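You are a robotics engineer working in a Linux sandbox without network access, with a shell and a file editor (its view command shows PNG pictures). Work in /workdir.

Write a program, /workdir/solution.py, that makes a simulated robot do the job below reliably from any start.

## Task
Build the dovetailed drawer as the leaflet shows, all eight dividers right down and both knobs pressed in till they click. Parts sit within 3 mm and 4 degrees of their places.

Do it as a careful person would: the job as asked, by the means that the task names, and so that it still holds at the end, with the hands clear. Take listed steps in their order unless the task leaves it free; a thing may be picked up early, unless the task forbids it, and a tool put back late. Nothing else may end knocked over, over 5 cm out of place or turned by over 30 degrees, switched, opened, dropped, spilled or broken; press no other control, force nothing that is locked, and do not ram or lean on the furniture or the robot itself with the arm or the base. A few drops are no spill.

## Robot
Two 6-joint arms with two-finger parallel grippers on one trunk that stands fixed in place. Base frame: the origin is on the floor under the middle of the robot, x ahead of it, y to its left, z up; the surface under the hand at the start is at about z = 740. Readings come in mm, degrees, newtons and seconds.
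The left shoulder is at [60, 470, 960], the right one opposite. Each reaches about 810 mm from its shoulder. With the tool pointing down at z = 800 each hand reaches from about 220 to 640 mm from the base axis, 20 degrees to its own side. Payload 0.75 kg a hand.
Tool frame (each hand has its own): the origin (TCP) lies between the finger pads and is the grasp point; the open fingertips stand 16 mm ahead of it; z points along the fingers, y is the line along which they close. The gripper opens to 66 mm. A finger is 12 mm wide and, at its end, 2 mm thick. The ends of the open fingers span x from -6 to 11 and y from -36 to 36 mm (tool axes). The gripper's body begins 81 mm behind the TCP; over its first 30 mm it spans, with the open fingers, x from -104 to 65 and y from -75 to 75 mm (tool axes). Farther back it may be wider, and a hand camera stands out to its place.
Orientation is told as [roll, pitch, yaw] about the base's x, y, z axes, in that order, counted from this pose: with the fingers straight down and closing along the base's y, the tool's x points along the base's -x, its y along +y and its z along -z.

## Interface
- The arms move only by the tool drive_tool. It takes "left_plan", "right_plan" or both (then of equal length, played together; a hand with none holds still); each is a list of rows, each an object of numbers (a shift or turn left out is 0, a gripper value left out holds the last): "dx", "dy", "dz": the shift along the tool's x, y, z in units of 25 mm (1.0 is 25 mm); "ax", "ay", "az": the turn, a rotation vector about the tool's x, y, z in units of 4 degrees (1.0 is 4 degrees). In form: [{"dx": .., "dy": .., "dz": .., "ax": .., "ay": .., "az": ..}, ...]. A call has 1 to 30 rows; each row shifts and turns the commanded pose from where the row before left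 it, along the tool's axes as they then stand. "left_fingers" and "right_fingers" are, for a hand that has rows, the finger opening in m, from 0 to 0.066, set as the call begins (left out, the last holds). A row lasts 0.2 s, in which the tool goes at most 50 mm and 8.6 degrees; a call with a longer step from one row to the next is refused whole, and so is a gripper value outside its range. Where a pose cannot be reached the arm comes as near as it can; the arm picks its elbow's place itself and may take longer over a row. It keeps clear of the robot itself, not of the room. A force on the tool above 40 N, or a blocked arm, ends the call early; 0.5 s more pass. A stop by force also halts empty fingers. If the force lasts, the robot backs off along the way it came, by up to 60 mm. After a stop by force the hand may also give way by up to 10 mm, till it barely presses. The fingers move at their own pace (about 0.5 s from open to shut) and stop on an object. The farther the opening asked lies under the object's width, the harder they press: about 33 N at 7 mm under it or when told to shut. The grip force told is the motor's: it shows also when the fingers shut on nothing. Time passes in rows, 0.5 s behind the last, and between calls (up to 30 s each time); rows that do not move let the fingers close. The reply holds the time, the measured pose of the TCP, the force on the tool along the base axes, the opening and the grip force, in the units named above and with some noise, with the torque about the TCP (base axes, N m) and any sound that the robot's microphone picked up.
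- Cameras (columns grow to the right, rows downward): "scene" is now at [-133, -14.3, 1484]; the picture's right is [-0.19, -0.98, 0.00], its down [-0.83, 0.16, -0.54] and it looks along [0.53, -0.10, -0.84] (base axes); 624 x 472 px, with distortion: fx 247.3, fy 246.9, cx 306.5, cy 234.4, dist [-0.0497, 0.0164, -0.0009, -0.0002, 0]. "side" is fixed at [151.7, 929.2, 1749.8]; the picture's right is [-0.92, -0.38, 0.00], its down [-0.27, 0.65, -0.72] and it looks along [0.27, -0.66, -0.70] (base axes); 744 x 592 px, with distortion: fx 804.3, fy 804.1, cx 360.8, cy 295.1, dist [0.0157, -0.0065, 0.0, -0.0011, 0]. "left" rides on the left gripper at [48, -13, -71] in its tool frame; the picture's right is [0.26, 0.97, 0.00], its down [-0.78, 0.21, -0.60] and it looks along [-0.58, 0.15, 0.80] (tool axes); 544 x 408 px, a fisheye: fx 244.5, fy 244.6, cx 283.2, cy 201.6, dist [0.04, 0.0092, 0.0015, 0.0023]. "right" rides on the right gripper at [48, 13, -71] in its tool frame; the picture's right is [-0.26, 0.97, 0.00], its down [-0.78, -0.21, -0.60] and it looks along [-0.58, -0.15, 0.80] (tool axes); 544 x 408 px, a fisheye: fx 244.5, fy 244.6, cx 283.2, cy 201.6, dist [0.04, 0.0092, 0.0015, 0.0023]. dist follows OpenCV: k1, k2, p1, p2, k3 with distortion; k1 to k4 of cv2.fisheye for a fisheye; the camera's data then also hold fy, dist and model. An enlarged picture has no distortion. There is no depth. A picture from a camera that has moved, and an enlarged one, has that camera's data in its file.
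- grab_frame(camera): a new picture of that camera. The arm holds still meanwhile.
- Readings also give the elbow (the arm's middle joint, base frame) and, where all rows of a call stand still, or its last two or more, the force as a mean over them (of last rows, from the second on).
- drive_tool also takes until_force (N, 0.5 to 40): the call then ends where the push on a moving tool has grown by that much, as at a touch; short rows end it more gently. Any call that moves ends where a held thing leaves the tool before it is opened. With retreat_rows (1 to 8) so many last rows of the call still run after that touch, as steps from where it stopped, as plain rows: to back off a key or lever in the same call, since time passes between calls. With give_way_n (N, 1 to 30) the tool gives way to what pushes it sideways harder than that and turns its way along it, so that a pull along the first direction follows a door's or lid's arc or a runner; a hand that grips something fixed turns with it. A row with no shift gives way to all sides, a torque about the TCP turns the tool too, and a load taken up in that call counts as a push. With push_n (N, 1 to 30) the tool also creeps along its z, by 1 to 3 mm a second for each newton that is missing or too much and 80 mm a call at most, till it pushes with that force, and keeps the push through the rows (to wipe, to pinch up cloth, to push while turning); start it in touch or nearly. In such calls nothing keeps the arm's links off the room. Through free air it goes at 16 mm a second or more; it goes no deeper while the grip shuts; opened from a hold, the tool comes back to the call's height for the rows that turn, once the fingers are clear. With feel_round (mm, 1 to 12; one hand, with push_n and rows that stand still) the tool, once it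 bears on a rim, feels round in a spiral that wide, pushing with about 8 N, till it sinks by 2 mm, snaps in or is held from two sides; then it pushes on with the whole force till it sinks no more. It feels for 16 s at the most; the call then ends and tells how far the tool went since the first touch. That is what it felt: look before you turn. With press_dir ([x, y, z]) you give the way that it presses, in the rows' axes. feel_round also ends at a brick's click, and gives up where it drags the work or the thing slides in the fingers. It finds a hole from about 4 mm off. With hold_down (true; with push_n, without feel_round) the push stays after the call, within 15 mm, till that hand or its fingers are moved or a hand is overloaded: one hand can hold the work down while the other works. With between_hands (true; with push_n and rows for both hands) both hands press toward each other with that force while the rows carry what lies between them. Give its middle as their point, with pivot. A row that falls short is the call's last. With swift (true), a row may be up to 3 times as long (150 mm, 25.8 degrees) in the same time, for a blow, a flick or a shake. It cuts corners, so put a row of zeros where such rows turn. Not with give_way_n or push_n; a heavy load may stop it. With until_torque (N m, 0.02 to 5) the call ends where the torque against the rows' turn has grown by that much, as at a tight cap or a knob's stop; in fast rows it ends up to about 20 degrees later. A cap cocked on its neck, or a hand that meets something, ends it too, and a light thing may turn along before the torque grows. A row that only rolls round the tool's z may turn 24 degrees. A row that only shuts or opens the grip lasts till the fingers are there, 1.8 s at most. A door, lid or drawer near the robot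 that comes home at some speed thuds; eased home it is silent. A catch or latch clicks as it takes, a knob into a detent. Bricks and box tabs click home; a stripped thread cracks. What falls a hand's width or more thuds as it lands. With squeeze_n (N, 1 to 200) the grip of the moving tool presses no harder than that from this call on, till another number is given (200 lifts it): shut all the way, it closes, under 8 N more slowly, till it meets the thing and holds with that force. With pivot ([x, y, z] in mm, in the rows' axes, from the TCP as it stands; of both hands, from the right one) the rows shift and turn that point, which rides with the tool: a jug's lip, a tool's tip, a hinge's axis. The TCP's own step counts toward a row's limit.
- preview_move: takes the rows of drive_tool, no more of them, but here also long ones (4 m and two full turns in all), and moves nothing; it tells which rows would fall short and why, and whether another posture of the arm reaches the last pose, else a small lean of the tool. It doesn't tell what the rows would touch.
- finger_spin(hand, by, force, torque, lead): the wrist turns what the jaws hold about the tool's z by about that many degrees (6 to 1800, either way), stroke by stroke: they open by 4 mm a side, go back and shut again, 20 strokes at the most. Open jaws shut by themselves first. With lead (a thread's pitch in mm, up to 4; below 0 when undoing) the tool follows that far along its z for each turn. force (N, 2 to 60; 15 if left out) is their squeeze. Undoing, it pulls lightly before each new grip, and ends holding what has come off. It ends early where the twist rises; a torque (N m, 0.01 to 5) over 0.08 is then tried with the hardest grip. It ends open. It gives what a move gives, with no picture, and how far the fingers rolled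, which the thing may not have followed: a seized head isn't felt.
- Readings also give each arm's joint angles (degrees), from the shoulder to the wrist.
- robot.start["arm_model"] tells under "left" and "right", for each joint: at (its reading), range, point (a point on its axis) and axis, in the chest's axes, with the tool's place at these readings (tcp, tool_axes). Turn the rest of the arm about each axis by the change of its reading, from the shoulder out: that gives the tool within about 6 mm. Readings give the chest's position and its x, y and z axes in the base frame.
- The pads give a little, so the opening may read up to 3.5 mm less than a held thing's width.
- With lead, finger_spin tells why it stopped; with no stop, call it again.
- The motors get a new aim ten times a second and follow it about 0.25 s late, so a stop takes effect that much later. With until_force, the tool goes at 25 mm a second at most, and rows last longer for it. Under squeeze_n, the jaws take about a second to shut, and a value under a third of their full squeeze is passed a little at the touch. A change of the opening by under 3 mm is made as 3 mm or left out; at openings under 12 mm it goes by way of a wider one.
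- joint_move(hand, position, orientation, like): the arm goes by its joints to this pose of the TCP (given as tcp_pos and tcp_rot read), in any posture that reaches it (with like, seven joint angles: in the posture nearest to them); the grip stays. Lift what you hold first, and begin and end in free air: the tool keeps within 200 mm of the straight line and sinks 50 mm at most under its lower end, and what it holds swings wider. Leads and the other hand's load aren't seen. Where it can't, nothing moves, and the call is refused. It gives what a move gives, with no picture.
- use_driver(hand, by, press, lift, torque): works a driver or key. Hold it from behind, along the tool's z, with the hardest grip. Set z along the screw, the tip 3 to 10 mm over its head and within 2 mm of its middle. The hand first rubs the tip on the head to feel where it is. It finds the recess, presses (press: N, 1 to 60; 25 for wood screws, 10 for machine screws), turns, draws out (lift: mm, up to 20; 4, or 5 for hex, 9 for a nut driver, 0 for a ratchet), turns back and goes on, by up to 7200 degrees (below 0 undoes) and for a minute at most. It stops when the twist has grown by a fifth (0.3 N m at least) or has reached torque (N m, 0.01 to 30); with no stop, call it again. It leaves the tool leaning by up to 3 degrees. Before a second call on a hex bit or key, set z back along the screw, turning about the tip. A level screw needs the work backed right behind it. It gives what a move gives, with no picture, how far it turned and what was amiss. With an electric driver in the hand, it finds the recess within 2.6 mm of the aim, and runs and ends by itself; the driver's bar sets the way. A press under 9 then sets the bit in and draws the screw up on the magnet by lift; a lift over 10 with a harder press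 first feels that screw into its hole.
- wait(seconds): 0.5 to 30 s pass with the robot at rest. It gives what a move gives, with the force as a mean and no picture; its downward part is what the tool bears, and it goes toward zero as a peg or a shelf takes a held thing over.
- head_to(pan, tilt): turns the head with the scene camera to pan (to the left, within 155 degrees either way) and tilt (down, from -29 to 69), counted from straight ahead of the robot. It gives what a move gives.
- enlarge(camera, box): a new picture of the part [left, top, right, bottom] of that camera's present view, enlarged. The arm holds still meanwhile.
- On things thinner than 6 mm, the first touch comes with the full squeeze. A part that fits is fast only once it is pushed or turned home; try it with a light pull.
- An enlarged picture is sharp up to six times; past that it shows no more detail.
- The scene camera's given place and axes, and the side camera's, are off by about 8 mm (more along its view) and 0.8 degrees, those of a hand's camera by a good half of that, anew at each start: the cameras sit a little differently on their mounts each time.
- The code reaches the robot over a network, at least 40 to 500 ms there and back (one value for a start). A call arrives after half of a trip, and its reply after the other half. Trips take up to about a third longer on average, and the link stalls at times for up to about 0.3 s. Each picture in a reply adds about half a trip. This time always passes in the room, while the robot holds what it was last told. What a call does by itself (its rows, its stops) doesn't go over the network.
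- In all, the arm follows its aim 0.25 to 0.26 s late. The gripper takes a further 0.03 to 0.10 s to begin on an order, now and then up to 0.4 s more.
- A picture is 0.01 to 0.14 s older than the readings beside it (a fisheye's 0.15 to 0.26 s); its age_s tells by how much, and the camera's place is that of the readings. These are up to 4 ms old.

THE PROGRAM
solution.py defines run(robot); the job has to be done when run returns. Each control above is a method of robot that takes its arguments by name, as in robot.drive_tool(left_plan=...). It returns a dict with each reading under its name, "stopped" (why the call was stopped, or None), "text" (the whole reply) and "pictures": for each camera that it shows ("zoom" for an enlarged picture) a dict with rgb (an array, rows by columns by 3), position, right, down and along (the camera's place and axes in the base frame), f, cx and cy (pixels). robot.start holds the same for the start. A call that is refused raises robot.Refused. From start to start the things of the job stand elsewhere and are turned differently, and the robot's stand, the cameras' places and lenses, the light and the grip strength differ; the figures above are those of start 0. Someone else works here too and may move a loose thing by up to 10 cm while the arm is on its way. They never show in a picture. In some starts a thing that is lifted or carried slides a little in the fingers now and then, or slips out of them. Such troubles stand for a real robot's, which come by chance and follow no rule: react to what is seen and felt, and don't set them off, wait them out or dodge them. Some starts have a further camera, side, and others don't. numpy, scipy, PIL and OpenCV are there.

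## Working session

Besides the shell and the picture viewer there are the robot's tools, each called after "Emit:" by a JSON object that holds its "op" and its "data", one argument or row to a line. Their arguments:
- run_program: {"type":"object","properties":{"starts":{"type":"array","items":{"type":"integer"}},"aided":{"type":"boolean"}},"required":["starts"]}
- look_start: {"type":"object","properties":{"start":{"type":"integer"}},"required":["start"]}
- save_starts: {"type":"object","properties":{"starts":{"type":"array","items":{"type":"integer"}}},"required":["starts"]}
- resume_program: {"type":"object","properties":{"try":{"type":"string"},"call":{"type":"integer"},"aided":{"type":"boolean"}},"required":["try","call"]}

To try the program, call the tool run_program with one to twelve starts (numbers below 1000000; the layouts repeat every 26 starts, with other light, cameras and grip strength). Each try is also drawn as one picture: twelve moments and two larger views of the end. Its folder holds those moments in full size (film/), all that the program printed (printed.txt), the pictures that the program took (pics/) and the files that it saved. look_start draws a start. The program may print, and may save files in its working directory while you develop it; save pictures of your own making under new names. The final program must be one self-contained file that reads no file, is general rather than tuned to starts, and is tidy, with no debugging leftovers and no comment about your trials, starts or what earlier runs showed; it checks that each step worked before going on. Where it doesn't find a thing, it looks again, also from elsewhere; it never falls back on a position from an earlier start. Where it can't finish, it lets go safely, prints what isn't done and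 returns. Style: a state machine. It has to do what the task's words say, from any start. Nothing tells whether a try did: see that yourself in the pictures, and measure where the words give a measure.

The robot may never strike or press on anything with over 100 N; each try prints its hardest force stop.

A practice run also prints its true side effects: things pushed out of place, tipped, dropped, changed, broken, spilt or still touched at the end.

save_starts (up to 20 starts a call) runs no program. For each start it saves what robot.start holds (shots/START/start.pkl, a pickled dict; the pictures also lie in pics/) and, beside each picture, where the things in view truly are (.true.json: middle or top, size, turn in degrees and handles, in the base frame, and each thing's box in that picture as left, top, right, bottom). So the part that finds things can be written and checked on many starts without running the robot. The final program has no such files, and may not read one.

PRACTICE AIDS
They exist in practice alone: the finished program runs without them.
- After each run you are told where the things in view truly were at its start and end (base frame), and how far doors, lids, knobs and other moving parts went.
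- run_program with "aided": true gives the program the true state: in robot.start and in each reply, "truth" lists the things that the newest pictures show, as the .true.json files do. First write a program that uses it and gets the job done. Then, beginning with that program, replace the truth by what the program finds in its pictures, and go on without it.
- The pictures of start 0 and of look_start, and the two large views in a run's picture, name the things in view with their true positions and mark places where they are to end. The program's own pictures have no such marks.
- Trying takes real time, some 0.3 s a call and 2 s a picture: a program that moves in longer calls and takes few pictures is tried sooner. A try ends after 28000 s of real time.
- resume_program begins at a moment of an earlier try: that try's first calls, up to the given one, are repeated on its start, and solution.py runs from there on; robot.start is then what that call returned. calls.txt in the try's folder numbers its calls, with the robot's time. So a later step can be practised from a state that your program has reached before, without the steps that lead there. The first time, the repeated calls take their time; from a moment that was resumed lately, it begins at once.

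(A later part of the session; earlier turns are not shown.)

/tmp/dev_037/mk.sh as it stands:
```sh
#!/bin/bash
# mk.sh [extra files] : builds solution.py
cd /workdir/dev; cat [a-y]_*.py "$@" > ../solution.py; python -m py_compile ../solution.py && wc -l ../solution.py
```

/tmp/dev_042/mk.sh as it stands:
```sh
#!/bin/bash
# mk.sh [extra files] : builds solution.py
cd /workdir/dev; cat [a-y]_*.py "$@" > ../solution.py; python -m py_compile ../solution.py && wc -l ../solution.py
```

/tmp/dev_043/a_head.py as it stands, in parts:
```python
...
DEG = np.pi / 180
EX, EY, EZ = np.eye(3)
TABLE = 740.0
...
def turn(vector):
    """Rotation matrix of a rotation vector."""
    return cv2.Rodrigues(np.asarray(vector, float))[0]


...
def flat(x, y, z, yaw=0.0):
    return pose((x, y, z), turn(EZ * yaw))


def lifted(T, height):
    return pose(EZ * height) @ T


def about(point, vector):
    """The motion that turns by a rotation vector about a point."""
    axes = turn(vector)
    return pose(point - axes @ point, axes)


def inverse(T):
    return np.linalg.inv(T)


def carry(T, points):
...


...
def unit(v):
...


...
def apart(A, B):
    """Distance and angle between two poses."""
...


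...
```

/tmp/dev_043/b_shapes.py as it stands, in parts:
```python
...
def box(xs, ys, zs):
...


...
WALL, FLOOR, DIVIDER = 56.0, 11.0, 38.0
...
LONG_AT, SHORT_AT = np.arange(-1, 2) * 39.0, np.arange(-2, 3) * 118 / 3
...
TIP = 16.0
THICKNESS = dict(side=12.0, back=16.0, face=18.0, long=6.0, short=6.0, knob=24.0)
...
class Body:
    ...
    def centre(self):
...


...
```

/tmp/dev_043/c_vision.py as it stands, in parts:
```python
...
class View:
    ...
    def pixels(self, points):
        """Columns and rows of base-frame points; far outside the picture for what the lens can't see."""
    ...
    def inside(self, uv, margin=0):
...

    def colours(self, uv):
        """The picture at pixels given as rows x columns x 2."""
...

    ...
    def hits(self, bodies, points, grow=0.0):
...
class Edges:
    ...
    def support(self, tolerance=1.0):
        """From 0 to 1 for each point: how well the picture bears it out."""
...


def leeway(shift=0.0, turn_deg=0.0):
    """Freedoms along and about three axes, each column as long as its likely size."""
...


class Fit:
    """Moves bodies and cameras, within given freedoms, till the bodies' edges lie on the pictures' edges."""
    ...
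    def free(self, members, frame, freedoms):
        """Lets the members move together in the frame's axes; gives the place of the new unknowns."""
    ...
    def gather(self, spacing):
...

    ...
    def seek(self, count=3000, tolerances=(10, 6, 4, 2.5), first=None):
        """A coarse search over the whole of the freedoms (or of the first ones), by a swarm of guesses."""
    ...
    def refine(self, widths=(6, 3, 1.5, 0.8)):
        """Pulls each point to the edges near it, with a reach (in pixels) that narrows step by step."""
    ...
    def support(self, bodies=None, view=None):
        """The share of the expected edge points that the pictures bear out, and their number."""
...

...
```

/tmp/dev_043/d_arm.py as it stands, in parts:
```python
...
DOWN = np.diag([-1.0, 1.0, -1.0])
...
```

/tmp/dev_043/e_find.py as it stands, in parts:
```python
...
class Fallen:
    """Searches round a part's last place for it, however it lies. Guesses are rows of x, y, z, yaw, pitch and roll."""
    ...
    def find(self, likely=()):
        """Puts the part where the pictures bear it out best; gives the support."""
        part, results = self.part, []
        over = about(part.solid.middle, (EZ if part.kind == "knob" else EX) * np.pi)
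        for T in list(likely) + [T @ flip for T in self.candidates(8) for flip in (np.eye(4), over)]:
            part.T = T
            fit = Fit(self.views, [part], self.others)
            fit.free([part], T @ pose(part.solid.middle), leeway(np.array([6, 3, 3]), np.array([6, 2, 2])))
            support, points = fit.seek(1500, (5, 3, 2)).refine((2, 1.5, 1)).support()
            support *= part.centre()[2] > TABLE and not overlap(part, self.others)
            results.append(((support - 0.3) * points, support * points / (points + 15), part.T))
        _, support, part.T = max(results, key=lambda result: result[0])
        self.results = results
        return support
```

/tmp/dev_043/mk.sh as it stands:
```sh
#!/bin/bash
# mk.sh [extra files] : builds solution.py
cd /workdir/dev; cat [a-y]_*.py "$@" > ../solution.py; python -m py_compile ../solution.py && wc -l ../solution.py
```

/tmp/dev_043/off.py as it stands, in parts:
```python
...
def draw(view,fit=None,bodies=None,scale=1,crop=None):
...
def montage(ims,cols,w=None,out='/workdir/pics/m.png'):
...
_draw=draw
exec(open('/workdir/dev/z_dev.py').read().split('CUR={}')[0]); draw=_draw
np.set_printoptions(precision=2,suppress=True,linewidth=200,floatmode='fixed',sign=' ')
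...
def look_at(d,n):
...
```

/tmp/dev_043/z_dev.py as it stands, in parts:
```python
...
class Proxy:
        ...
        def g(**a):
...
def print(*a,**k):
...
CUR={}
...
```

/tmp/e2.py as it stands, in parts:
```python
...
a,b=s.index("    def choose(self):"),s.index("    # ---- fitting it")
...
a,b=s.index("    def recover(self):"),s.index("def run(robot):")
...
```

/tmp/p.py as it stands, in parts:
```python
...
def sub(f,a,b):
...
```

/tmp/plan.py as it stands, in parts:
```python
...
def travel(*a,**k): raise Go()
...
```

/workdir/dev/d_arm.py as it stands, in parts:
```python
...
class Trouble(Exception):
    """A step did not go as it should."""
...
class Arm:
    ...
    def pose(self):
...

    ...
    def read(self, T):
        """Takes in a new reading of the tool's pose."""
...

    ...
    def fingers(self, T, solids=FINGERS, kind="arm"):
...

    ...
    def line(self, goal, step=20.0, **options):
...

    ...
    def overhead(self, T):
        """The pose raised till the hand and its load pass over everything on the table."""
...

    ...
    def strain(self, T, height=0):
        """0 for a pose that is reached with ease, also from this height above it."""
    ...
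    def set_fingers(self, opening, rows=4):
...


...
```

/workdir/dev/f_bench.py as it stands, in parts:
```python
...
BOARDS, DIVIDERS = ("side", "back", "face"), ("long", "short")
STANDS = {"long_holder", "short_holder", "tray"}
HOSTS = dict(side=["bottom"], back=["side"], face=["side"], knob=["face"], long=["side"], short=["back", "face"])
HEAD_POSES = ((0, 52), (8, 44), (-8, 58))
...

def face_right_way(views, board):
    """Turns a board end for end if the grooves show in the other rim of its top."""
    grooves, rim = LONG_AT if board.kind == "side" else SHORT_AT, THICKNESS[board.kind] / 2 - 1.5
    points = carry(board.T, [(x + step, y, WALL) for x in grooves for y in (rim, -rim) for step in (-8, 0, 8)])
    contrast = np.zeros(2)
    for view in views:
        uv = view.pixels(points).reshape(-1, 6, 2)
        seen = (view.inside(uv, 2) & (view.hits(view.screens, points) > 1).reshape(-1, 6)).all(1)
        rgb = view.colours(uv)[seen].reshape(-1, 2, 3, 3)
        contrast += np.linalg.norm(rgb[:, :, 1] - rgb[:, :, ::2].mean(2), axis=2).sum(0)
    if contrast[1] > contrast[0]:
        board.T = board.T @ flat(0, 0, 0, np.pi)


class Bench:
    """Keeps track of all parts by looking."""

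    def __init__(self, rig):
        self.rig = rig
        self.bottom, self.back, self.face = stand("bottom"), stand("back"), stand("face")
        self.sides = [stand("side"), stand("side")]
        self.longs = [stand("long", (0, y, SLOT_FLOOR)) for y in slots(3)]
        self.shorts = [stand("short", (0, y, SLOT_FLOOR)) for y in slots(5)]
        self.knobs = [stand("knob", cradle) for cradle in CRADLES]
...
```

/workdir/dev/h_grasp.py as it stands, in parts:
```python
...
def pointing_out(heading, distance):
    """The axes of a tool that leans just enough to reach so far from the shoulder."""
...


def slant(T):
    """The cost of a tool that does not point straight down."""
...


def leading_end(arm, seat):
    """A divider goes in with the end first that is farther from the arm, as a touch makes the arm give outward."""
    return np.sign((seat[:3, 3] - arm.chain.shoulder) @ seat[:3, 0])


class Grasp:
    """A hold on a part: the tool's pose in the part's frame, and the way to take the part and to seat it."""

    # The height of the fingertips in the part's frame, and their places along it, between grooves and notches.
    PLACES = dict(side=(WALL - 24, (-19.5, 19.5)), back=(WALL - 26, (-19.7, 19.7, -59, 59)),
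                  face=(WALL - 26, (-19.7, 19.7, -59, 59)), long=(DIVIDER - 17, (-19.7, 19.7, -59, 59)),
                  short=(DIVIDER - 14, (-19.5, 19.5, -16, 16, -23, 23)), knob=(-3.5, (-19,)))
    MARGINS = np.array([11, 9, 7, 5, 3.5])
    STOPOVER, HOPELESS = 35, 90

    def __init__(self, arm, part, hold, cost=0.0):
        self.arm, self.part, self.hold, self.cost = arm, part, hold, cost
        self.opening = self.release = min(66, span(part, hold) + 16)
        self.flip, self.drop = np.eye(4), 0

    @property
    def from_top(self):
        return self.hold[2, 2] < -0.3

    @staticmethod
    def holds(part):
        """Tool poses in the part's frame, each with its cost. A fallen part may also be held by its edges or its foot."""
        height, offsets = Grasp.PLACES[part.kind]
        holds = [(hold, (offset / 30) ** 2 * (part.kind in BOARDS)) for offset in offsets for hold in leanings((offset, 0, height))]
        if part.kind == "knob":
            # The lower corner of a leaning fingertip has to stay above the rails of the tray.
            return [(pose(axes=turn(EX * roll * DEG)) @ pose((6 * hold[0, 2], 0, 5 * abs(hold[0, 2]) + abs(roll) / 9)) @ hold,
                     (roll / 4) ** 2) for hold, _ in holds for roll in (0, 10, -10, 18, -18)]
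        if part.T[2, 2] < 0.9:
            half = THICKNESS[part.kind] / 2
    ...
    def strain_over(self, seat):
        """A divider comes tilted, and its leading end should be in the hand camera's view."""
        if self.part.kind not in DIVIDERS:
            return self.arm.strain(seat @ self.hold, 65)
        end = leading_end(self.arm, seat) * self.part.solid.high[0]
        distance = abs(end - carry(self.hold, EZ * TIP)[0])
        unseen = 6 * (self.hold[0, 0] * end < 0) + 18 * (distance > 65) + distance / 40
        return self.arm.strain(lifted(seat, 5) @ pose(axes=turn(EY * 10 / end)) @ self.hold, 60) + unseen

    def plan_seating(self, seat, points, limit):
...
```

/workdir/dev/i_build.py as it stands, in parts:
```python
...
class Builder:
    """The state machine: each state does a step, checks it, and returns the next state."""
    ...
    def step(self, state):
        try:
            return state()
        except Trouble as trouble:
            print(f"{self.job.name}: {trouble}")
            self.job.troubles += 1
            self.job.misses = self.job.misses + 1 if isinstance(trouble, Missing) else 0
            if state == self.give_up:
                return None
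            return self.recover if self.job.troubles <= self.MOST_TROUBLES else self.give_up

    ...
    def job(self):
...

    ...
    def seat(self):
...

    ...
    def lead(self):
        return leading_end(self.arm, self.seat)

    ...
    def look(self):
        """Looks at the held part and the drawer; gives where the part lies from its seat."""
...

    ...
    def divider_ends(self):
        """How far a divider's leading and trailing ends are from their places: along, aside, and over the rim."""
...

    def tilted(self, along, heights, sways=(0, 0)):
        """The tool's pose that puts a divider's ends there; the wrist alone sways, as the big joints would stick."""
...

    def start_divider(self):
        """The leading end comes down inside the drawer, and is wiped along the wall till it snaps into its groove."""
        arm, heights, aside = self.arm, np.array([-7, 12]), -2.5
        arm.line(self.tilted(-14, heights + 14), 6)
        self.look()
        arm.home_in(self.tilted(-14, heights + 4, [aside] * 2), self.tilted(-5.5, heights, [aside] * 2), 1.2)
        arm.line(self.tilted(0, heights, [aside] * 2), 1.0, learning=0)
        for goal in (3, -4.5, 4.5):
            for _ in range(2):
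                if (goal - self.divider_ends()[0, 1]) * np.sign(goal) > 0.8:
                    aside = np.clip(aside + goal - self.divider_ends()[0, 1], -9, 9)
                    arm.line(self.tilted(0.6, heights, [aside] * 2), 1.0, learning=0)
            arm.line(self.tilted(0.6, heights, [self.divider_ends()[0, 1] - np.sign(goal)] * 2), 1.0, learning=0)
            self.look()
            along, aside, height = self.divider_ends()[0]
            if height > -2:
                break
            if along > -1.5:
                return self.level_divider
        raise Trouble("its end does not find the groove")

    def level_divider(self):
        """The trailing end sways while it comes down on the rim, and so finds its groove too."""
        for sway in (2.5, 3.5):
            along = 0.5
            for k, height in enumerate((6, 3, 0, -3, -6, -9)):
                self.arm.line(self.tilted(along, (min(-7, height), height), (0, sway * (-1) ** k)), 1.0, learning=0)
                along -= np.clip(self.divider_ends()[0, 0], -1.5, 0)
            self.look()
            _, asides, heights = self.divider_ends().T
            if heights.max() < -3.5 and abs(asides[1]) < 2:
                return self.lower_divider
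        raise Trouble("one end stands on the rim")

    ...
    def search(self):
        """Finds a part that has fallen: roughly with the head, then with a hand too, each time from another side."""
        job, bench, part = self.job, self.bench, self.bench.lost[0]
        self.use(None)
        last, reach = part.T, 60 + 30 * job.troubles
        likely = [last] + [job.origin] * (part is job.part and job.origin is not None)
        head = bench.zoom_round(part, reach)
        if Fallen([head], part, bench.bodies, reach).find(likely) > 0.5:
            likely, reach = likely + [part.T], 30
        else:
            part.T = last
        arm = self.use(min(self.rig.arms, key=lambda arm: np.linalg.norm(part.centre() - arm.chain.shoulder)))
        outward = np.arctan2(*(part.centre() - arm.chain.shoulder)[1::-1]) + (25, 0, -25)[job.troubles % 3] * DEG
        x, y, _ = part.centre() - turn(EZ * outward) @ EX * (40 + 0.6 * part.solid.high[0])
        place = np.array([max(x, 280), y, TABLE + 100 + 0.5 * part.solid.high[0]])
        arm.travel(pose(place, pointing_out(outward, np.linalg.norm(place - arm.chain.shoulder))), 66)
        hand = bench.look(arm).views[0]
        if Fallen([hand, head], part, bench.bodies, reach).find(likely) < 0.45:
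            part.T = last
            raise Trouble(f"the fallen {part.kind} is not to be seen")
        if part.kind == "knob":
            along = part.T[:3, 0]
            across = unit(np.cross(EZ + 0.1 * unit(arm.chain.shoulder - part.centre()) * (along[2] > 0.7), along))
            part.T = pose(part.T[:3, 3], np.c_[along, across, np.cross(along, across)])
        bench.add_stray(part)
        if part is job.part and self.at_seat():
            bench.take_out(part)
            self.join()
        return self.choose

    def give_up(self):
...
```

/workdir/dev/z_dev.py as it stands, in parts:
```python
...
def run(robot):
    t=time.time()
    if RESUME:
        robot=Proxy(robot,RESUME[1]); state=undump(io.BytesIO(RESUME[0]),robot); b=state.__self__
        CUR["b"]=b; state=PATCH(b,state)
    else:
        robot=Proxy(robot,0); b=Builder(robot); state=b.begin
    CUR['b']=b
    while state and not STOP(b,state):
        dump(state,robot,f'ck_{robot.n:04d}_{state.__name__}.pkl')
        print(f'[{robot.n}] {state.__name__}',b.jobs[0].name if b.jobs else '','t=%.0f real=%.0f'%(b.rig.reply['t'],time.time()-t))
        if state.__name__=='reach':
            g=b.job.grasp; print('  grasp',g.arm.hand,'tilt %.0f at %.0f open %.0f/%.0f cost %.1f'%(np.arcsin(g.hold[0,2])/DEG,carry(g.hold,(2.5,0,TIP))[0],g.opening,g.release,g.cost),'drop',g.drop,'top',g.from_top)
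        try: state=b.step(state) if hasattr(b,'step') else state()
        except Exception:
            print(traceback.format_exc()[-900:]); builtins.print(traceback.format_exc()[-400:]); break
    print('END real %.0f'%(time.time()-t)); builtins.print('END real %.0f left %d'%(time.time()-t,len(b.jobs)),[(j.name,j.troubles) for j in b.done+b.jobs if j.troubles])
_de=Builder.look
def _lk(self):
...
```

View /workdir/pics/m.png

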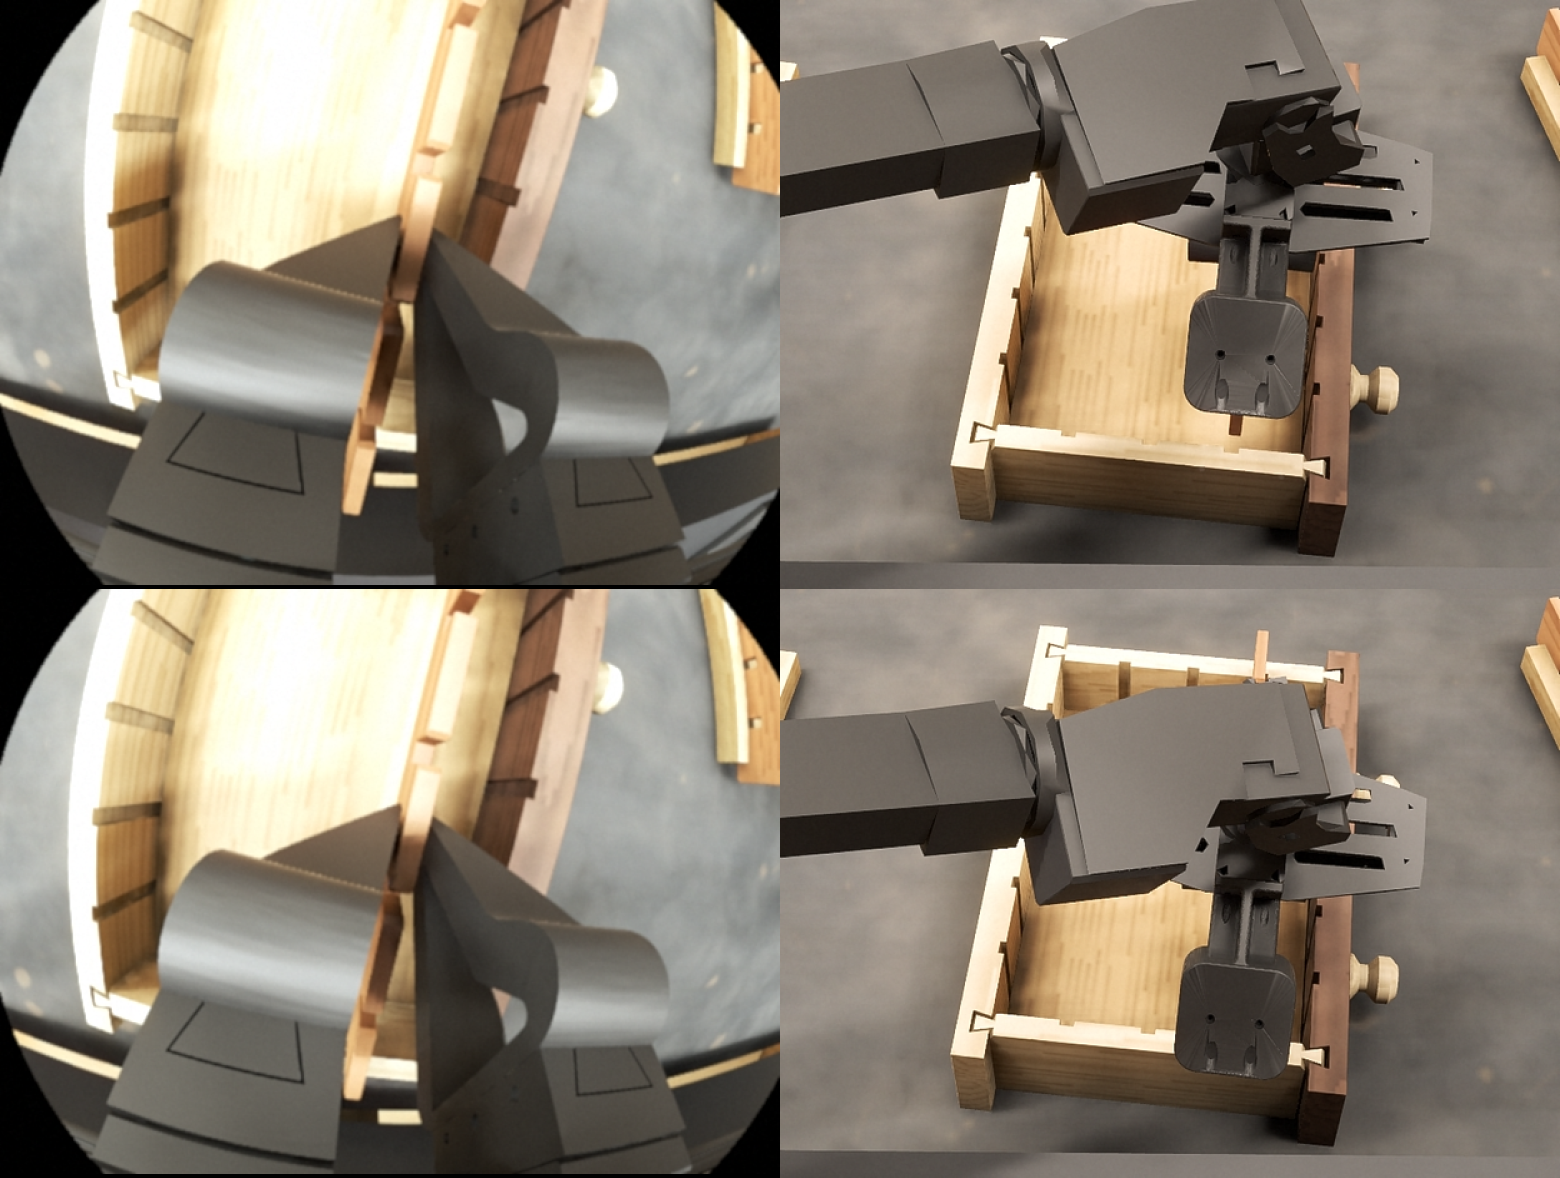

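```bash
cd /workdir; cat > /tmp/st.py <<'E'
import glob,re,sys,numpy as np
rows=[]
for f in sorted(sum((glob.glob(f'runs/{r}_start*/log.txt') for r in sys.argv[1:]),[])):
    L=open(f).read().split('\n'); last=None;cur=None;slip=0
    for i,l in enumerate(L):
        if 'grip [' in l: slip=float(re.search(r'grip \[(.*?)\]',l).group(1).split()[4])
        if l.startswith('     ends'): last=[float(x) for x in l.split('[')[1].strip(' ]').split()]; 
        if l.startswith('     ends') and cur: cur['lev'].append(last)
        if '] level_divider' in l: cur=dict(f=f[5:16],i=i,kind=l.split()[2],e=last,lev=[],slip=slip)
        elif cur and l.startswith('[') and 'lower_divider' in l: cur['n']=len(cur['lev'])
        elif cur and l.startswith('['):
            cur['res']='ok' if 'release' in l else L[i-1].split(': ')[1][:12]; rows.append(cur); cur=None
for kind in('long','short'):
    R=[r for r in rows if r['kind']==kind]; good=[r for r in R if r['res']=='ok' and r['n']==1]
    E=np.array([r['e'][:3]+[r['slip']] for r in good]); print(kind,len(R),len(good),'pct',np.percentile(E,[0,5,25,50,75,95,100],axis=0).T.round(1).tolist())
    print('   low along',sorted([(r['e'][0],r['e'][1]) for r in good if r['e'][0]<0.6]))
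    for r in R:
        if r not in good: print('  ',r['f'],r['i'],r['res'],r.get('n'),r['e'][:3],r['slip'],*r['lev'][:2])
E
python /tmp/st.py 042 043
```

```text
long 35 26 pct [[-0.7, -0.6, -0.1, 0.1, 0.2, 0.4, 0.5], [-0.4, -0.4, -0.3, 0.0, 0.6, 0.8, 2.0], [-12.2, -10.5, -9.3, -7.9, -7.4, -6.7, -6.6], [-1.0, -0.7, -0.3, -0.2, -0.1, 0.2, 0.6]]
   low along [(-0.7, -0.3), (-0.7, 0.5), (-0.5, -0.3), (-0.2, 0.1), (-0.1, -0.3), (-0.1, 0.5), (-0.1, 0.7), (-0.0, -0.4), (0.0, 2.0), (0.1, -0.4), (0.1, -0.3), (0.1, -0.2), (0.1, 0.0), (0.1, -0.0), (0.1, 0.3), (0.1, 0.6), (0.1, 0.8), (0.2, -0.4), (0.2, -0.3), (0.2, -0.1), (0.2, 0.6), (0.2, 0.6), (0.3, -0.3), (0.3, 0.6), (0.4, 0.1), (0.5, -0.1)]
   042_start25 28 ok 2 [0.1, -0.5, -7.8] -0.1 [-0.4, -0.3, -6.7, -0.5, 1.2, 2.2] [-0.7, -0.5, -16.2, -0.7, -0.4, -12.5]
   043_start54 298 one end stan None [-0.8, 2.9, -18.4] -5.0 [4.1, 0.4, 3.6, 3.1, -2.0, -18.3] [3.9, -1.7, 3.3, 3.1, -6.6, -17.2]
   043_start54 333 it sticks on 1 [-0.3, 1.3, -17.4] -3.3 [-1.4, -0.5, -12.0, -1.4, -1.0, -9.1]
   043_start55 312 one end stan None [0.1, 2.3, -11.2] -1.7 [2.7, -0.4, -1.5, 2.3, -3.6, -15.1] [3.3, -0.6, -0.3, 2.6, -3.8, -17.9]
   043_start55 395 ok 2 [0.2, -0.0, -7.3] -0.3 [0.5, 0.0, -8.9, 0.3, 1.3, 0.6] [-0.7, 0.0, -12.3, -0.7, -0.7, -12.1]
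   043_start56 316 one end stan None [0.0, 1.7, -14.1] -2.6 [2.9, -4.0, -0.0, 2.5, -5.4, -13.1] [2.7, -2.4, -1.6, 1.9, -4.8, -21.2]
   043_start56 350 ok 2 [-0.0, 2.6, -14.9] -2.5 [2.6, -1.8, -1.5, 2.4, -4.1, -11.5] [0.7, 1.3, -4.4, 0.6, -0.5, -11.2]
   043_start58 390 one end stan None [-0.0, -0.4, -9.1] 0.4 [0.5, 0.6, -2.9, 0.5, -1.4, 0.2] [0.1, -0.3, -14.6, -0.4, -7.0, 1.4]
   043_start58 472 ok 2 [-0.1, -0.4, -8.6] -0.0 [0.1, -0.3, -7.7, -0.0, -2.6, 0.6] [-0.2, -0.1, -11.1, -0.2, -0.5, -6.7]
short 55 43 pct [[-0.4, 0.5, 0.9, 1.2, 1.6, 1.8, 2.0], [-1.4, -0.7, -0.4, -0.2, 0.2, 0.7, 1.6], [-11.1, -10.6, -9.1, -8.0, -7.4, -6.8, -6.0], [-0.4, -0.3, 0.0, 0.1, 0.2, 0.9, 1.1]]
   low along [(-0.4, 0.0), (-0.3, 1.6), (0.5, -0.5)]
   043_start56 519 the short is 1 [1.4, -0.4, -7.7] 0.9 [1.0, 0.1, -7.9, 1.0, -1.7, -9.0]
   043_start56 644 one end stan None [1.9, -0.1, -8.4] 0.1 [1.4, -0.0, -6.0, 1.4, -3.1, -6.4] [1.4, -0.7, -5.5, 1.5, -5.2, -5.7]
   043_start56 771 one end stan None [1.5, -0.3, -6.6] 0.2 [1.6, -0.3, -3.2, 1.6, -3.6, -4.1] [1.0, -0.3, -3.5, 1.0, -1.2, -0.9]
   043_start56 806 one end stan None [2.1, 0.2, -7.2] -0.0 [1.4, 0.3, -4.0, 1.5, -3.6, -5.3] [0.3, -0.3, -4.5, 0.3, -1.3, -2.4]
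   043_start56 841 ok 2 [1.9, 0.2, -6.6] -0.0 [0.8, -0.3, -3.6, 0.8, -0.9, -2.7] [-0.0, 0.4, -3.6, -0.0, -0.9, -3.8]
   043_start61 425 it is not do 1 [1.2, -0.7, -7.7] 0.0 [1.3, 0.4, -11.2, 1.3, -1.4, -10.4] [1.5, 0.2, -28.8, 1.5, 0.8, -28.7]
   043_start61 457 it is not do 1 [0.8, -0.6, -7.2] 0.1 [-1.3, 1.1, -12.4, -1.3, -0.4, -11.0] [-1.2, -0.4, -29.4, -1.2, 0.2, -29.3]
   043_start61 627 one end stan None [1.1, -0.6, -10.1] 0.1 [1.3, -0.3, -3.6, 1.4, -3.8, -4.3] [0.8, -0.5, -4.4, 0.8, -0.9, -2.9]
   043_start67 420 it is not do 2 [1.5, 0.0, -9.0] 0.2 [1.5, -0.5, -8.0, 1.5, -4.0, -7.7] [1.6, 0.2, -15.7, 1.6, -1.0, -12.8]
   043_start67 460 ok 2 [1.6, 0.1, -8.5] 0.3 [0.9, -0.3, -12.9, 0.9, -3.4, -11.3] [0.9, 0.7, -12.6, 0.9, -1.3, -12.1]
   043_start71 517 it sticks on 1 [1.5, 0.6, -9.7] 0.1 [1.5, 1.3, -9.1, 1.5, -0.1, -9.7]
   043_start71 556 it sticks on 1 [1.7, -0.0, -10.6] -0.5 [0.1, 1.1, -9.9, 0.2, -0.6, -9.5]
```

```bash
cd /workdir; grep -n "^RIM\|RIM =\|DIVIDER =\|DIVIDER," dev/b_shapes.py | head; python - <<'E'
exec(open('/tmp/p.py').read())
sub('h_grasp.py','''def leading_end(arm, seat):
    """A divider goes in with the end first that is farther from the arm, as a touch makes the arm give outward."""
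    return np.sign((seat[:3, 3] - arm.chain.shoulder) @ seat[:3, 0])


''','')
sub('h_grasp.py','''    @staticmethod
    def holds(part):''','''    @property
    def lead(self):
        """A divider goes in with the end first that is nearer to the fingers."""
        return np.sign(carry(self.hold, EZ * TIP)[0])

    @staticmethod
    def holds(part):''')
sub('h_grasp.py','''        """A divider comes tilted, and its leading end should be in the hand camera's view."""''','''        """A divider comes tilted. Its leading end should be in the hand camera's view, and as a touch makes the arm
        give outward, it should be the outer one."""''')
sub('h_grasp.py','''        end = leading_end(self.arm, seat) * self.part.solid.high[0]
        distance = abs(end - carry(self.hold, EZ * TIP)[0])
        unseen = 6 * (self.hold[0, 0] * end < 0) + 18 * (distance > 65) + distance / 40
        return self.arm.strain(lifted(seat, 5) @ pose(axes=turn(EY * 10 / end)) @ self.hold, 60) + unseen
''','''        end = self.lead * self.part.solid.high[0]
        unseen, inner = self.hold[0, 0] * end < 0, (seat[:3, 3] - self.arm.chain.shoulder) @ seat[:3, 0] * end < 0
        return self.arm.strain(lifted(seat, 5) @ pose(axes=turn(EY * 10 / end)) @ self.hold, 60) + 6 * unseen + INNER * inner + OUTER * (not inner)
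''')
sub('h_grasp.py','long=(DIVIDER - 17, (-19.7, 19.7, -59, 59))','long=(DIVIDER - 17, (-59, 59))')
sub('h_grasp.py','class Grasp:','INNER, OUTER = 5, 0\n\n\nclass Grasp:')
sub('i_build.py','return leading_end(self.arm, self.seat)','return self.job.grasp.lead')
sub('i_build.py','''            if along > -1.5:
                return self.level_divider''','''            if along > -1.5 and abs(aside) < 0.4 * abs(goal):
                return self.level_divider''')
sub('i_build.py','''            for k, height in enumerate((6, 3, 0, -3, -6, -9)):
                self.arm.line(self.tilted(along, (min(-7, height), height), (0, sway * (-1) ** k)), 1.0, learning=0)
                along -= np.clip(self.divider_ends()[0, 0], -1.5, 0)
            self.look()''','''            for k, height in enumerate((5, 2, -1, -4, -7, -10)):
                self.arm.line(self.tilted(along, (-10, height), (0, sway * (-1) ** k)), 1.0, learning=0)
                along -= np.clip(self.divider_ends()[0, 0], -1.5, 0)
            self.arm.line(self.tilted(0, (-12, -12)), 1.0, learning=0)
            self.look()''')
E
sed -n 60,94p dev/b_shapes.py | grep -n "RIM\|DIVIDER"; grep -n "lead" dev/i_build.py; ls runs/043_start5[456]/ck_*choose* | head -30
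```

```text
89:WALL, FLOOR, DIVIDER = 56.0, 11.0, 38.0
90:RIM = WALL - FLOOR
30:WALL, FLOOR, DIVIDER = 56.0, 11.0, 38.0
31:RIM = WALL - FLOOR
60:    def lead(self):
61:        return self.job.grasp.lead
378:        """How far a divider's leading and trailing ends are from their places: along, aside, and over the rim."""
379:        ends = np.outer((1, -1), EX) * self.lead * self.job.part.solid.high[0]
382:        return np.c_[(carry(T, ends - np.outer(heights, EZ)) - ends)[:, :2] * (self.lead, 1), heights]
386:        end = self.lead * self.job.part.solid.high[0]
387:        T = pose((end + along * self.lead, 0, RIM)) @ pose(axes=turn(EY * np.diff(heights) / (2 * end)))
393:        """The leading end comes down inside the drawer, and is wiped along the wall till it snaps into its groove."""
runs/043_start54/ck_0027_choose.pkl
runs/043_start54/ck_0065_choose.pkl
runs/043_start54/ck_0081_choose.pkl
runs/043_start54/ck_0084_choose.pkl
runs/043_start54/ck_0123_choose.pkl
runs/043_start54/ck_0162_choose.pkl
runs/043_start54/ck_0201_choose.pkl
runs/043_start54/ck_0241_choose.pkl
runs/043_start54/ck_0281_choose.pkl
runs/043_start54/ck_0391_choose.pkl
runs/043_start54/ck_0433_choose.pkl
runs/043_start54/ck_0472_choose.pkl
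runs/043_start54/ck_0514_choose.pkl
runs/043_start54/ck_0554_choose.pkl
runs/043_start54/ck_0597_choose.pkl
runs/043_start54/ck_0638_choose.pkl
runs/043_start54/ck_0681_choose.pkl
runs/043_start54/ck_0683_choose.pkl
runs/043_start54/ck_0685_choose.pkl
runs/043_start54/ck_0687_choose.pkl
runs/043_start54/ck_0689_choose.pkl
runs/043_start54/ck_0695_choose.pkl
runs/043_start54/ck_0697_choose.pkl
runs/043_start54/ck_0699_choose.pkl
runs/043_start54/ck_0701_choose.pkl
runs/043_start54/ck_0708_choose.pkl
runs/043_start54/ck_0710_choose.pkl
runs/043_start54/ck_0718_choose.pkl
runs/043_start54/ck_0739_choose.pkl
runs/043_start55/ck_0059_choose.pkl
```

```bash
cd /workdir; cat > /tmp/t1.py <<'E'
exec(open('/workdir/dev/off.py').read())
# both flips in the close looks of the fallen boards
def both(views,part,others):
    out=[]; T0=part.T; over=about(part.solid.middle,EX*np.pi)
    for T in (T0,T0@over):
        part.T=T; fit=Fit(views,[part],others); fit.free([part],T@pose(part.solid.middle),leeway(np.array([6,3,3]),np.array([6,2,2])))
        s,n=fit.seek(1500,(5,3,2)).refine((2,1.5,1)).support(); out.append((round(float(s),2),n,round(s*n),round(part.T[2,2],2)))
    part.T=T0; return out
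for d in ('runs/043_start53','runs/043_start57','runs/043_start73'):
    L=open(d+'/log.txt').read().split('\n'); i=next(k for k,l in enumerate(L) if '] search' in l); k=0
    for l in L[i:]:
        if l.startswith('['): st=l.split()[1]
        if l.startswith('  look') and st!='search':
            n=int(l.split()[1]); bench,arm,a,kw=look_at(d,n); part=arm.held or (bench.strays or [None])[0]
            if part is None: break
            try: views=bench.look(arm,*a,**kw).views
            except Trouble: print('failed'); break
            print(d[-2:],st,n,part.kind,both(views[:1],part,bench.bodies), both(views,part,bench.bodies) if len(views)>1 else ''); k+=1
            if k>5: break
E
python /tmp/t1.py
```

```text
53 reach 145 back [(0.92, 304, 281, np.float64(-0.0)), (0.72, 323, 232, np.float64(-0.0))] [(0.86, 720, 622, np.float64(-0.0)), (0.79, 853, 677, np.float64(0.0))]
53 take 148 back [(0.89, 359, 320, np.float64(-0.0)), (0.75, 382, 288, np.float64(0.0))] 
53 take 152 back [(0.79, 397, 314, np.float64(-0.01)), (0.76, 437, 333, np.float64(-0.0))] 
53 hand_over 154 back [(0.54, 399, 216, np.float64(0.75)), (0.63, 437, 277, np.float64(-0.7))] 
failed
57 reach 206 face [(0.72, 276, 198, np.float64(0.01)), (0.75, 286, 214, np.float64(-0.0))] [(0.74, 836, 619, np.float64(0.0)), (0.7, 757, 530, np.float64(-0.01))]
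57 take 209 face [(0.71, 341, 243, np.float64(0.01)), (0.7, 335, 236, np.float64(-0.01))] 
57 take 213 face [(0.71, 401, 283, np.float64(0.01)), (0.61, 391, 237, np.float64(-0.01))] 
57 hand_over 215 face [(0.77, 402, 310, np.float64(0.7)), (0.73, 389, 282, np.float64(-0.7))] 
57 reach 219 face [(0.7, 363, 254, np.float64(0.7)), (0.66, 298, 195, np.float64(-0.7))] [(0.7, 881, 617, np.float64(0.7)), (0.59, 747, 437, np.float64(-0.7))]
57 take 222 face [(0.67, 423, 285, np.float64(0.7)), (0.63, 367, 231, np.float64(-0.7))] 
73 reach 204 side [(0.5, 300, 150, np.float64(-0.38)), (0.62, 292, 180, np.float64(0.39))] [(0.51, 553, 281, np.float64(-0.42)), (0.73, 545, 400, np.float64(0.4))]
73 take 207 side [(0.65, 334, 216, np.float64(-0.33)), (0.66, 347, 228, np.float64(0.4))] 
73 take 211 side [(0.62, 350, 217, np.float64(-0.29)), (0.7, 395, 276, np.float64(0.4))] 
73 hand_over 213 side [(0.58, 341, 199, np.float64(0.77)), (0.67, 396, 266, np.float64(-0.7))] 
73 reach 216 side [(0.44, 251, 112, np.float64(0.7)), (0.47, 253, 119, np.float64(-0.7))] [(0.53, 682, 361, np.float64(0.7)), (0.66, 693, 457, np.float64(-0.7))]
failed
```

```bash
cd /workdir; cat > /tmp/t1.py <<'E'
exec(open('/workdir/dev/off.py').read())
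ims=[]
def groovy(view,part,side,others):
    grooves=np.array(LONG_AT if part.kind=='side' else SHORT_AT); y=side*THICKNESS[part.kind]/2
    if carry(inverse(part.T),view.camera.T[:3,3])[1]*side<40: return None
    xs=np.arange(-19,20); out=[]
    for x in grooves:
        P=carry(part.T,[(x+s,y,z) for z in range(16,50,4) for s in xs]); uv=view.pixels(P)
        seen=(view.inside(uv,2)&(view.hits(view.screens+[b for b in others if b is not part],P)>1)).reshape(-1,len(xs)).all(1)
        if seen.sum()<3: continue
        prof=np.log(np.median(view.colours(uv.reshape(-1,len(xs),2))[seen].sum(2),0)+60); d=abs(prof[2:]-prof[:-2]); c=xs[1:-1]
        out.append((d[abs(c)<8].max(),d[abs(c)>10].max()))
    P=carry(part.T,[(x,y,z) for z in np.arange(-8,64) for x in np.arange(-150,150)]); ims.append(view.colours(view.pixels(P).reshape(72,300,2))[::-1,:,::-1].clip(0,255).astype(np.uint8))
    return np.round(np.median(out,0),3).tolist()+[len(out)] if out else None
for d in ('runs/043_start53','runs/043_start57','runs/043_start73'):
    L=open(d+'/log.txt').read().split('\n'); i=next(k for k,l in enumerate(L) if '] search' in l); k=0
    for l in L[i:]:
        if l.startswith('['): st=l.split()[1]
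        if l.startswith('  look') and st!='search':
            n=int(l.split()[1]); bench,arm,a,kw=look_at(d,n); part=arm.held or (bench.strays or [None])[0]
            if part is None: break
            try: views=bench.look(arm,*a,**kw).views
            except Trouble: print('failed'); break
            print(d[-2:],st,n,part.kind,[[groovy(v,part,s,bench.bodies) for s in(1,-1)] for v in views]); k+=1
            if k>3: break
montage(ims,5)
E
python /tmp/t1.py
```

```text
53 reach 145 back [[None, [0.2750000059604645, 0.00800000037997961, 4]], [None, [0.7680000066757202, 0.013000000268220901, 4]]]
53 take 148 back [[None, [0.4350000023841858, 0.019999999552965164, 4]]]
53 take 152 back [[None, [0.0949999988079071, 0.5830000042915344, 4]]]
53 hand_over 154 back [[None, [0.03099999949336052, 0.49000000953674316, 4]]]
57 reach 206 face [[[0.48100000619888306, 0.014000000432133675, 4], None], [[0.9190000295639038, 0.020999999716877937, 5], None]]
57 take 209 face [[[0.8650000095367432, 0.03500000014901161, 3], None]]
57 take 213 face [[[0.9120000004768372, 0.039000000804662704, 3], None]]
57 hand_over 215 face [[[0.6930000185966492, 0.035999998450279236, 3], None]]
73 reach 204 side [[None, [0.2280000001192093, 0.003000000026077032, 3]], [None, [0.8450000286102295, 0.013000000268220901, 2]]]
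73 take 207 side [[None, [0.5070000290870667, 0.014999999664723873, 3]]]
73 take 211 side [[None, [0.7089999914169312, 0.04800000041723251, 3]]]
73 hand_over 213 side [[None, [0.6650000214576721, 0.0560000017285347, 3]]]
```

View /workdir/pics/m.png

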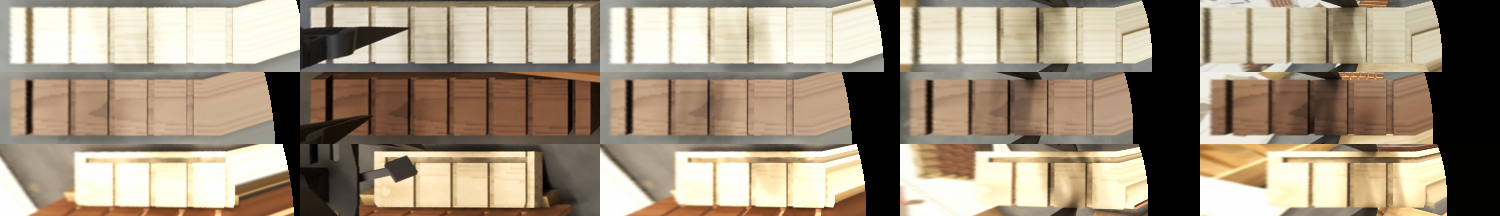

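```bash
cd /workdir; python - <<'E'
exec(open('/tmp/p.py').read())
sub('e_find.py','''        self.results = results
''','')
sub('f_bench.py','''STANDS = {"long_holder", "short_holder", "tray"}
''','')
sub('f_bench.py','''def face_right_way(views, board):
    """Turns a board end for end if the grooves show in the other rim of its top."""
    grooves, rim = LONG_AT if board.kind == "side" else SHORT_AT, THICKNESS[board.kind] / 2 - 1.5
    points = carry(board.T, [(x + step, y, WALL) for x in grooves for y in (rim, -rim) for step in (-8, 0, 8)])
''','''def face_right_way(views, board):
    """Turns a standing board end for end if the grooves show in the other rim of its top."""
    rim = THICKNESS[board.kind] / 2 - 1.5
    points = carry(board.T, [(x + step, y, WALL) for x in GROOVES[board.kind] for y in (rim, -rim) for step in (-8, 0, 8)])
''')
sub('f_bench.py','''class Bench:
''','''def lie_right_way(views, board, others):
    """Turns a lying board over if its plain face shows grooves, or its grooved face shows none."""
    evidence, side = 0, np.sign(board.T[2, 1])
    for view in views:
        for x in GROOVES[board.kind]:
            points = carry(board.T, box(x + np.arange(-8, 9), [side * THICKNESS[board.kind] / 2], range(16, 50, 4)))
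            uv = view.pixels(points).reshape(17, -1, 2)
            seen = (view.inside(uv, 2) & (view.hits(view.screens + others, points) > 1).reshape(17, -1)).all(0)
            if seen.sum() > 2:
                light = np.log(np.median(view.colours(uv)[:, seen].sum(2), axis=1) + 60)
                evidence += min(np.abs(light[2:] - light[:-2]).max(), 0.24) - 0.12
    if evidence * side < 0:
        board.T = board.T @ about(board.solid.middle, EX * np.pi)


class Bench:
''')
sub('f_bench.py','''HOSTS = dict(''','''GROOVES = dict(side=LONG_AT, back=SHORT_AT, face=SHORT_AT)
HOSTS = dict(''')
sub('i_build.py','''        x, y, _ = part.centre() - turn(EZ * outward) @ EX * (40 + 0.6 * part.solid.high[0])
        place = np.array([max(x, 280), y, TABLE + 100 + 0.5 * part.solid.high[0]])
        arm.travel(pose(place, pointing_out(outward, np.linalg.norm(place - arm.chain.shoulder))), 66)
''','''        back = pose(np.array([0.6, 0, -0.5]) * part.solid.high[0] - 110 * EZ)
        looks = [arm.overhead(flat(*part.centre(), outward) @ pose(axes=turn(EY * tilt * DEG) @ DOWN) @ back) for tilt in range(-50, 31, 10)]
        arm.travel(min(looks, key=lambda T: arm.strain(T) + slant(T) + max(0, 280 - T[0, 3])), 66)
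''')
sub('i_build.py','''        if part.kind == "knob":
            along = part.T[:3, 0]
            across = unit(np.cross(EZ + 0.1 * unit(arm.chain.shoulder - part.centre()) * (along[2] > 0.7), along))
            part.T = pose(part.T[:3, 3], np.c_[along, across, np.cross(along, across)])
''','''        if part.kind == "knob":
            along = part.T[:3, 0]
            across = unit(np.cross(EZ + 0.1 * unit(arm.chain.shoulder - part.centre()) * (along[2] > 0.7), along))
            part.T = pose(part.T[:3, 3], np.c_[along, across, np.cross(along, across)])
        elif part.kind in BOARDS and abs(part.T[2, 2]) < 0.8:
            lie_right_way([hand, head], part, bench.bodies)
        elif part.kind in BOARDS:
            part.T = part.T @ about(part.solid.middle, EY * np.pi * (part.T[2, 2] < 0))
            face_right_way([hand, head], part)
''')
sub('i_build.py','''        except Trouble as trouble:''','''        except (Trouble, ValueError, ArithmeticError, LookupError, cv2.error) as trouble:''')
sub('z_dev.py','''_de=Builder.look''','''_step=Builder.step
def step(self,state):
    def f():
        try: return state()
        except Trouble: raise
        except Exception: print('Error',traceback.format_exc()[-900:]); builtins.print(traceback.format_exc()[-400:]); raise
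    class S:
        def __call__(s): return f()
        def __eq__(s,o): return state==o
    return _step(self,S())
Builder.step=step
DROPS=None
_lift=Builder.lift_out
def lift_out(self):
    j=self.job; arm=self.arm
    if DROPS and not j.troubles and not j.stopovers and DROPS(self):
        r=np.random.default_rng(int(abs(arm.pose[0,3])*1000)); h=r.uniform(25,75); T=lifted(arm.pose,h); arm.line(T,10,learning=0)
        v=r.normal(size=3)*(14,4,6)*DEG*min(1,h/60); s=r.normal(size=3)*(12,12,0)*(h>45); print('   DROP',j.name,'h %.0f'%h,v/DEG,s)
        arm.line(pose(s)@about(arm.held.centre(),arm.held.T[:3,:3]@v)@T,10,learning=0)
        arm.set_fingers(40); arm.set_fingers(0); raise Trouble('dropped on purpose')
    _lift(self)
Builder.lift_out=lift_out
_find=Fallen.find
def ffind(self,*a):
    s=_find(self,*a); p=self.part; print('   fallen',p.kind,'%.2f'%s,p.centre(),Rotation.from_matrix(p.T[:3,:3]).as_euler('ZYX',degrees=True))
    if _LOG and len(self.views)>1:
        fit=Fit(self.views,[p],self.others); fit.gather(4); [e.search(4) for e in fit.edges]; ims=[draw(v,fit) for v in self.views]; h=ims[0].shape[0]
        cv2.imwrite(f'F_{CUR["b"].rig.robot.n:04d}.jpg',np.hstack([cv2.resize(i,(i.shape[1]*h//i.shape[0],h),interpolation=cv2.INTER_AREA) for i in ims]),[1,88])
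    return s
Fallen.find=ffind
_de=Builder.look''')
sub('z_dev.py',"'drop',g.drop,'top',g.from_top)","'drop',g.drop,'top',g.from_top,'inner',(lambda S:(S[:3,3]-g.arm.chain.shoulder)@S[:3,0]*g.lead<0)(b.bench.seat(b.job.kind,b.job.place)@g.flip),'unseen',g.hold[0,0]*g.lead<0)")
E
sed -n 1,22p dev/b_shapes.py; cat > /tmp/t1.py <<'E'
exec(open('/workdir/dev/off.py').read())
for d in ('runs/043_start53','runs/043_start57','runs/043_start73'):
    L=open(d+'/log.txt').read().split('\n'); i=next(k for k,l in enumerate(L) if '] search' in l)
    n=next(int(l.split()[1]) for l in L[i+4:] if l.startswith('  look')); bench,arm,a,kw=look_at(d,n); part=bench.strays[0]; views=bench.look(arm,*a,**kw).views
    for k in range(2):
        T=part.T; lie_right_way(views,part,[b for b in bench.bodies if b is not part]); print(d,apart(T,part.T))
E
python /tmp/t1.py
```

```text
# ---------------------------------------------------------------- solids

class Solid:
    """A union of convex pieces, with points spread along its outer edges."""

    STEP = 1.5

    def __init__(self, pieces, rings=(), edges=True, top=None):
        self.corners = [np.array(p, float) for p in pieces]
        hulls = [ConvexHull(c) for c in self.corners]
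        planes = [h.equations[np.unique(h.equations.round(4), axis=0, return_index=True)[1]] for h in hulls]
        self.planes = np.vstack(planes)
        self.first = np.cumsum([0] + [len(p) for p in planes[:-1]])
        cloud = np.vstack(self.corners)
        self.low, self.high = cloud.min(0), cloud.max(0)
        self.middle, self.top = (self.low + self.high) / 2, top or self.high[2]
        if edges:
            rows = [self.true_edges(np.concatenate([self.edge_points(h) for h in hulls]))]
            rows += [self.ring_points(*ring) for ring in rings]
            self.point, self.along, self.normal1, self.normal2, self.into1, self.into2 = \
runs/043_start53 (np.float64(56.000000000000036), np.float64(3.141592653589793))
runs/043_start53 (np.float64(0.0), np.float64(0.0))
runs/043_start57 (np.float64(0.0), np.float64(0.0))
runs/043_start57 (np.float64(0.0), np.float64(0.0))
runs/043_start73 (np.float64(55.999999999999964), np.float64(3.1415926535897936))
runs/043_start73 (np.float64(0.0), np.float64(0.0))
```

```bash
cd /workdir; cat > /tmp/x.py <<'E'
STOP=lambda b,s: b.rig.robot.n>2000 or sum(j.troubles for j in b.done+b.jobs)>22 or max(j.troubles for j in b.done+b.jobs)>5
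INNER,OUTER=0,4
DROPS=lambda b: np.random.default_rng(int(abs(b.arm.pose[1,3])*1000)).random()<0.2
E
dev/mk.sh z_dev.py /tmp/x.py
```

```text
2492 ../solution.py
```

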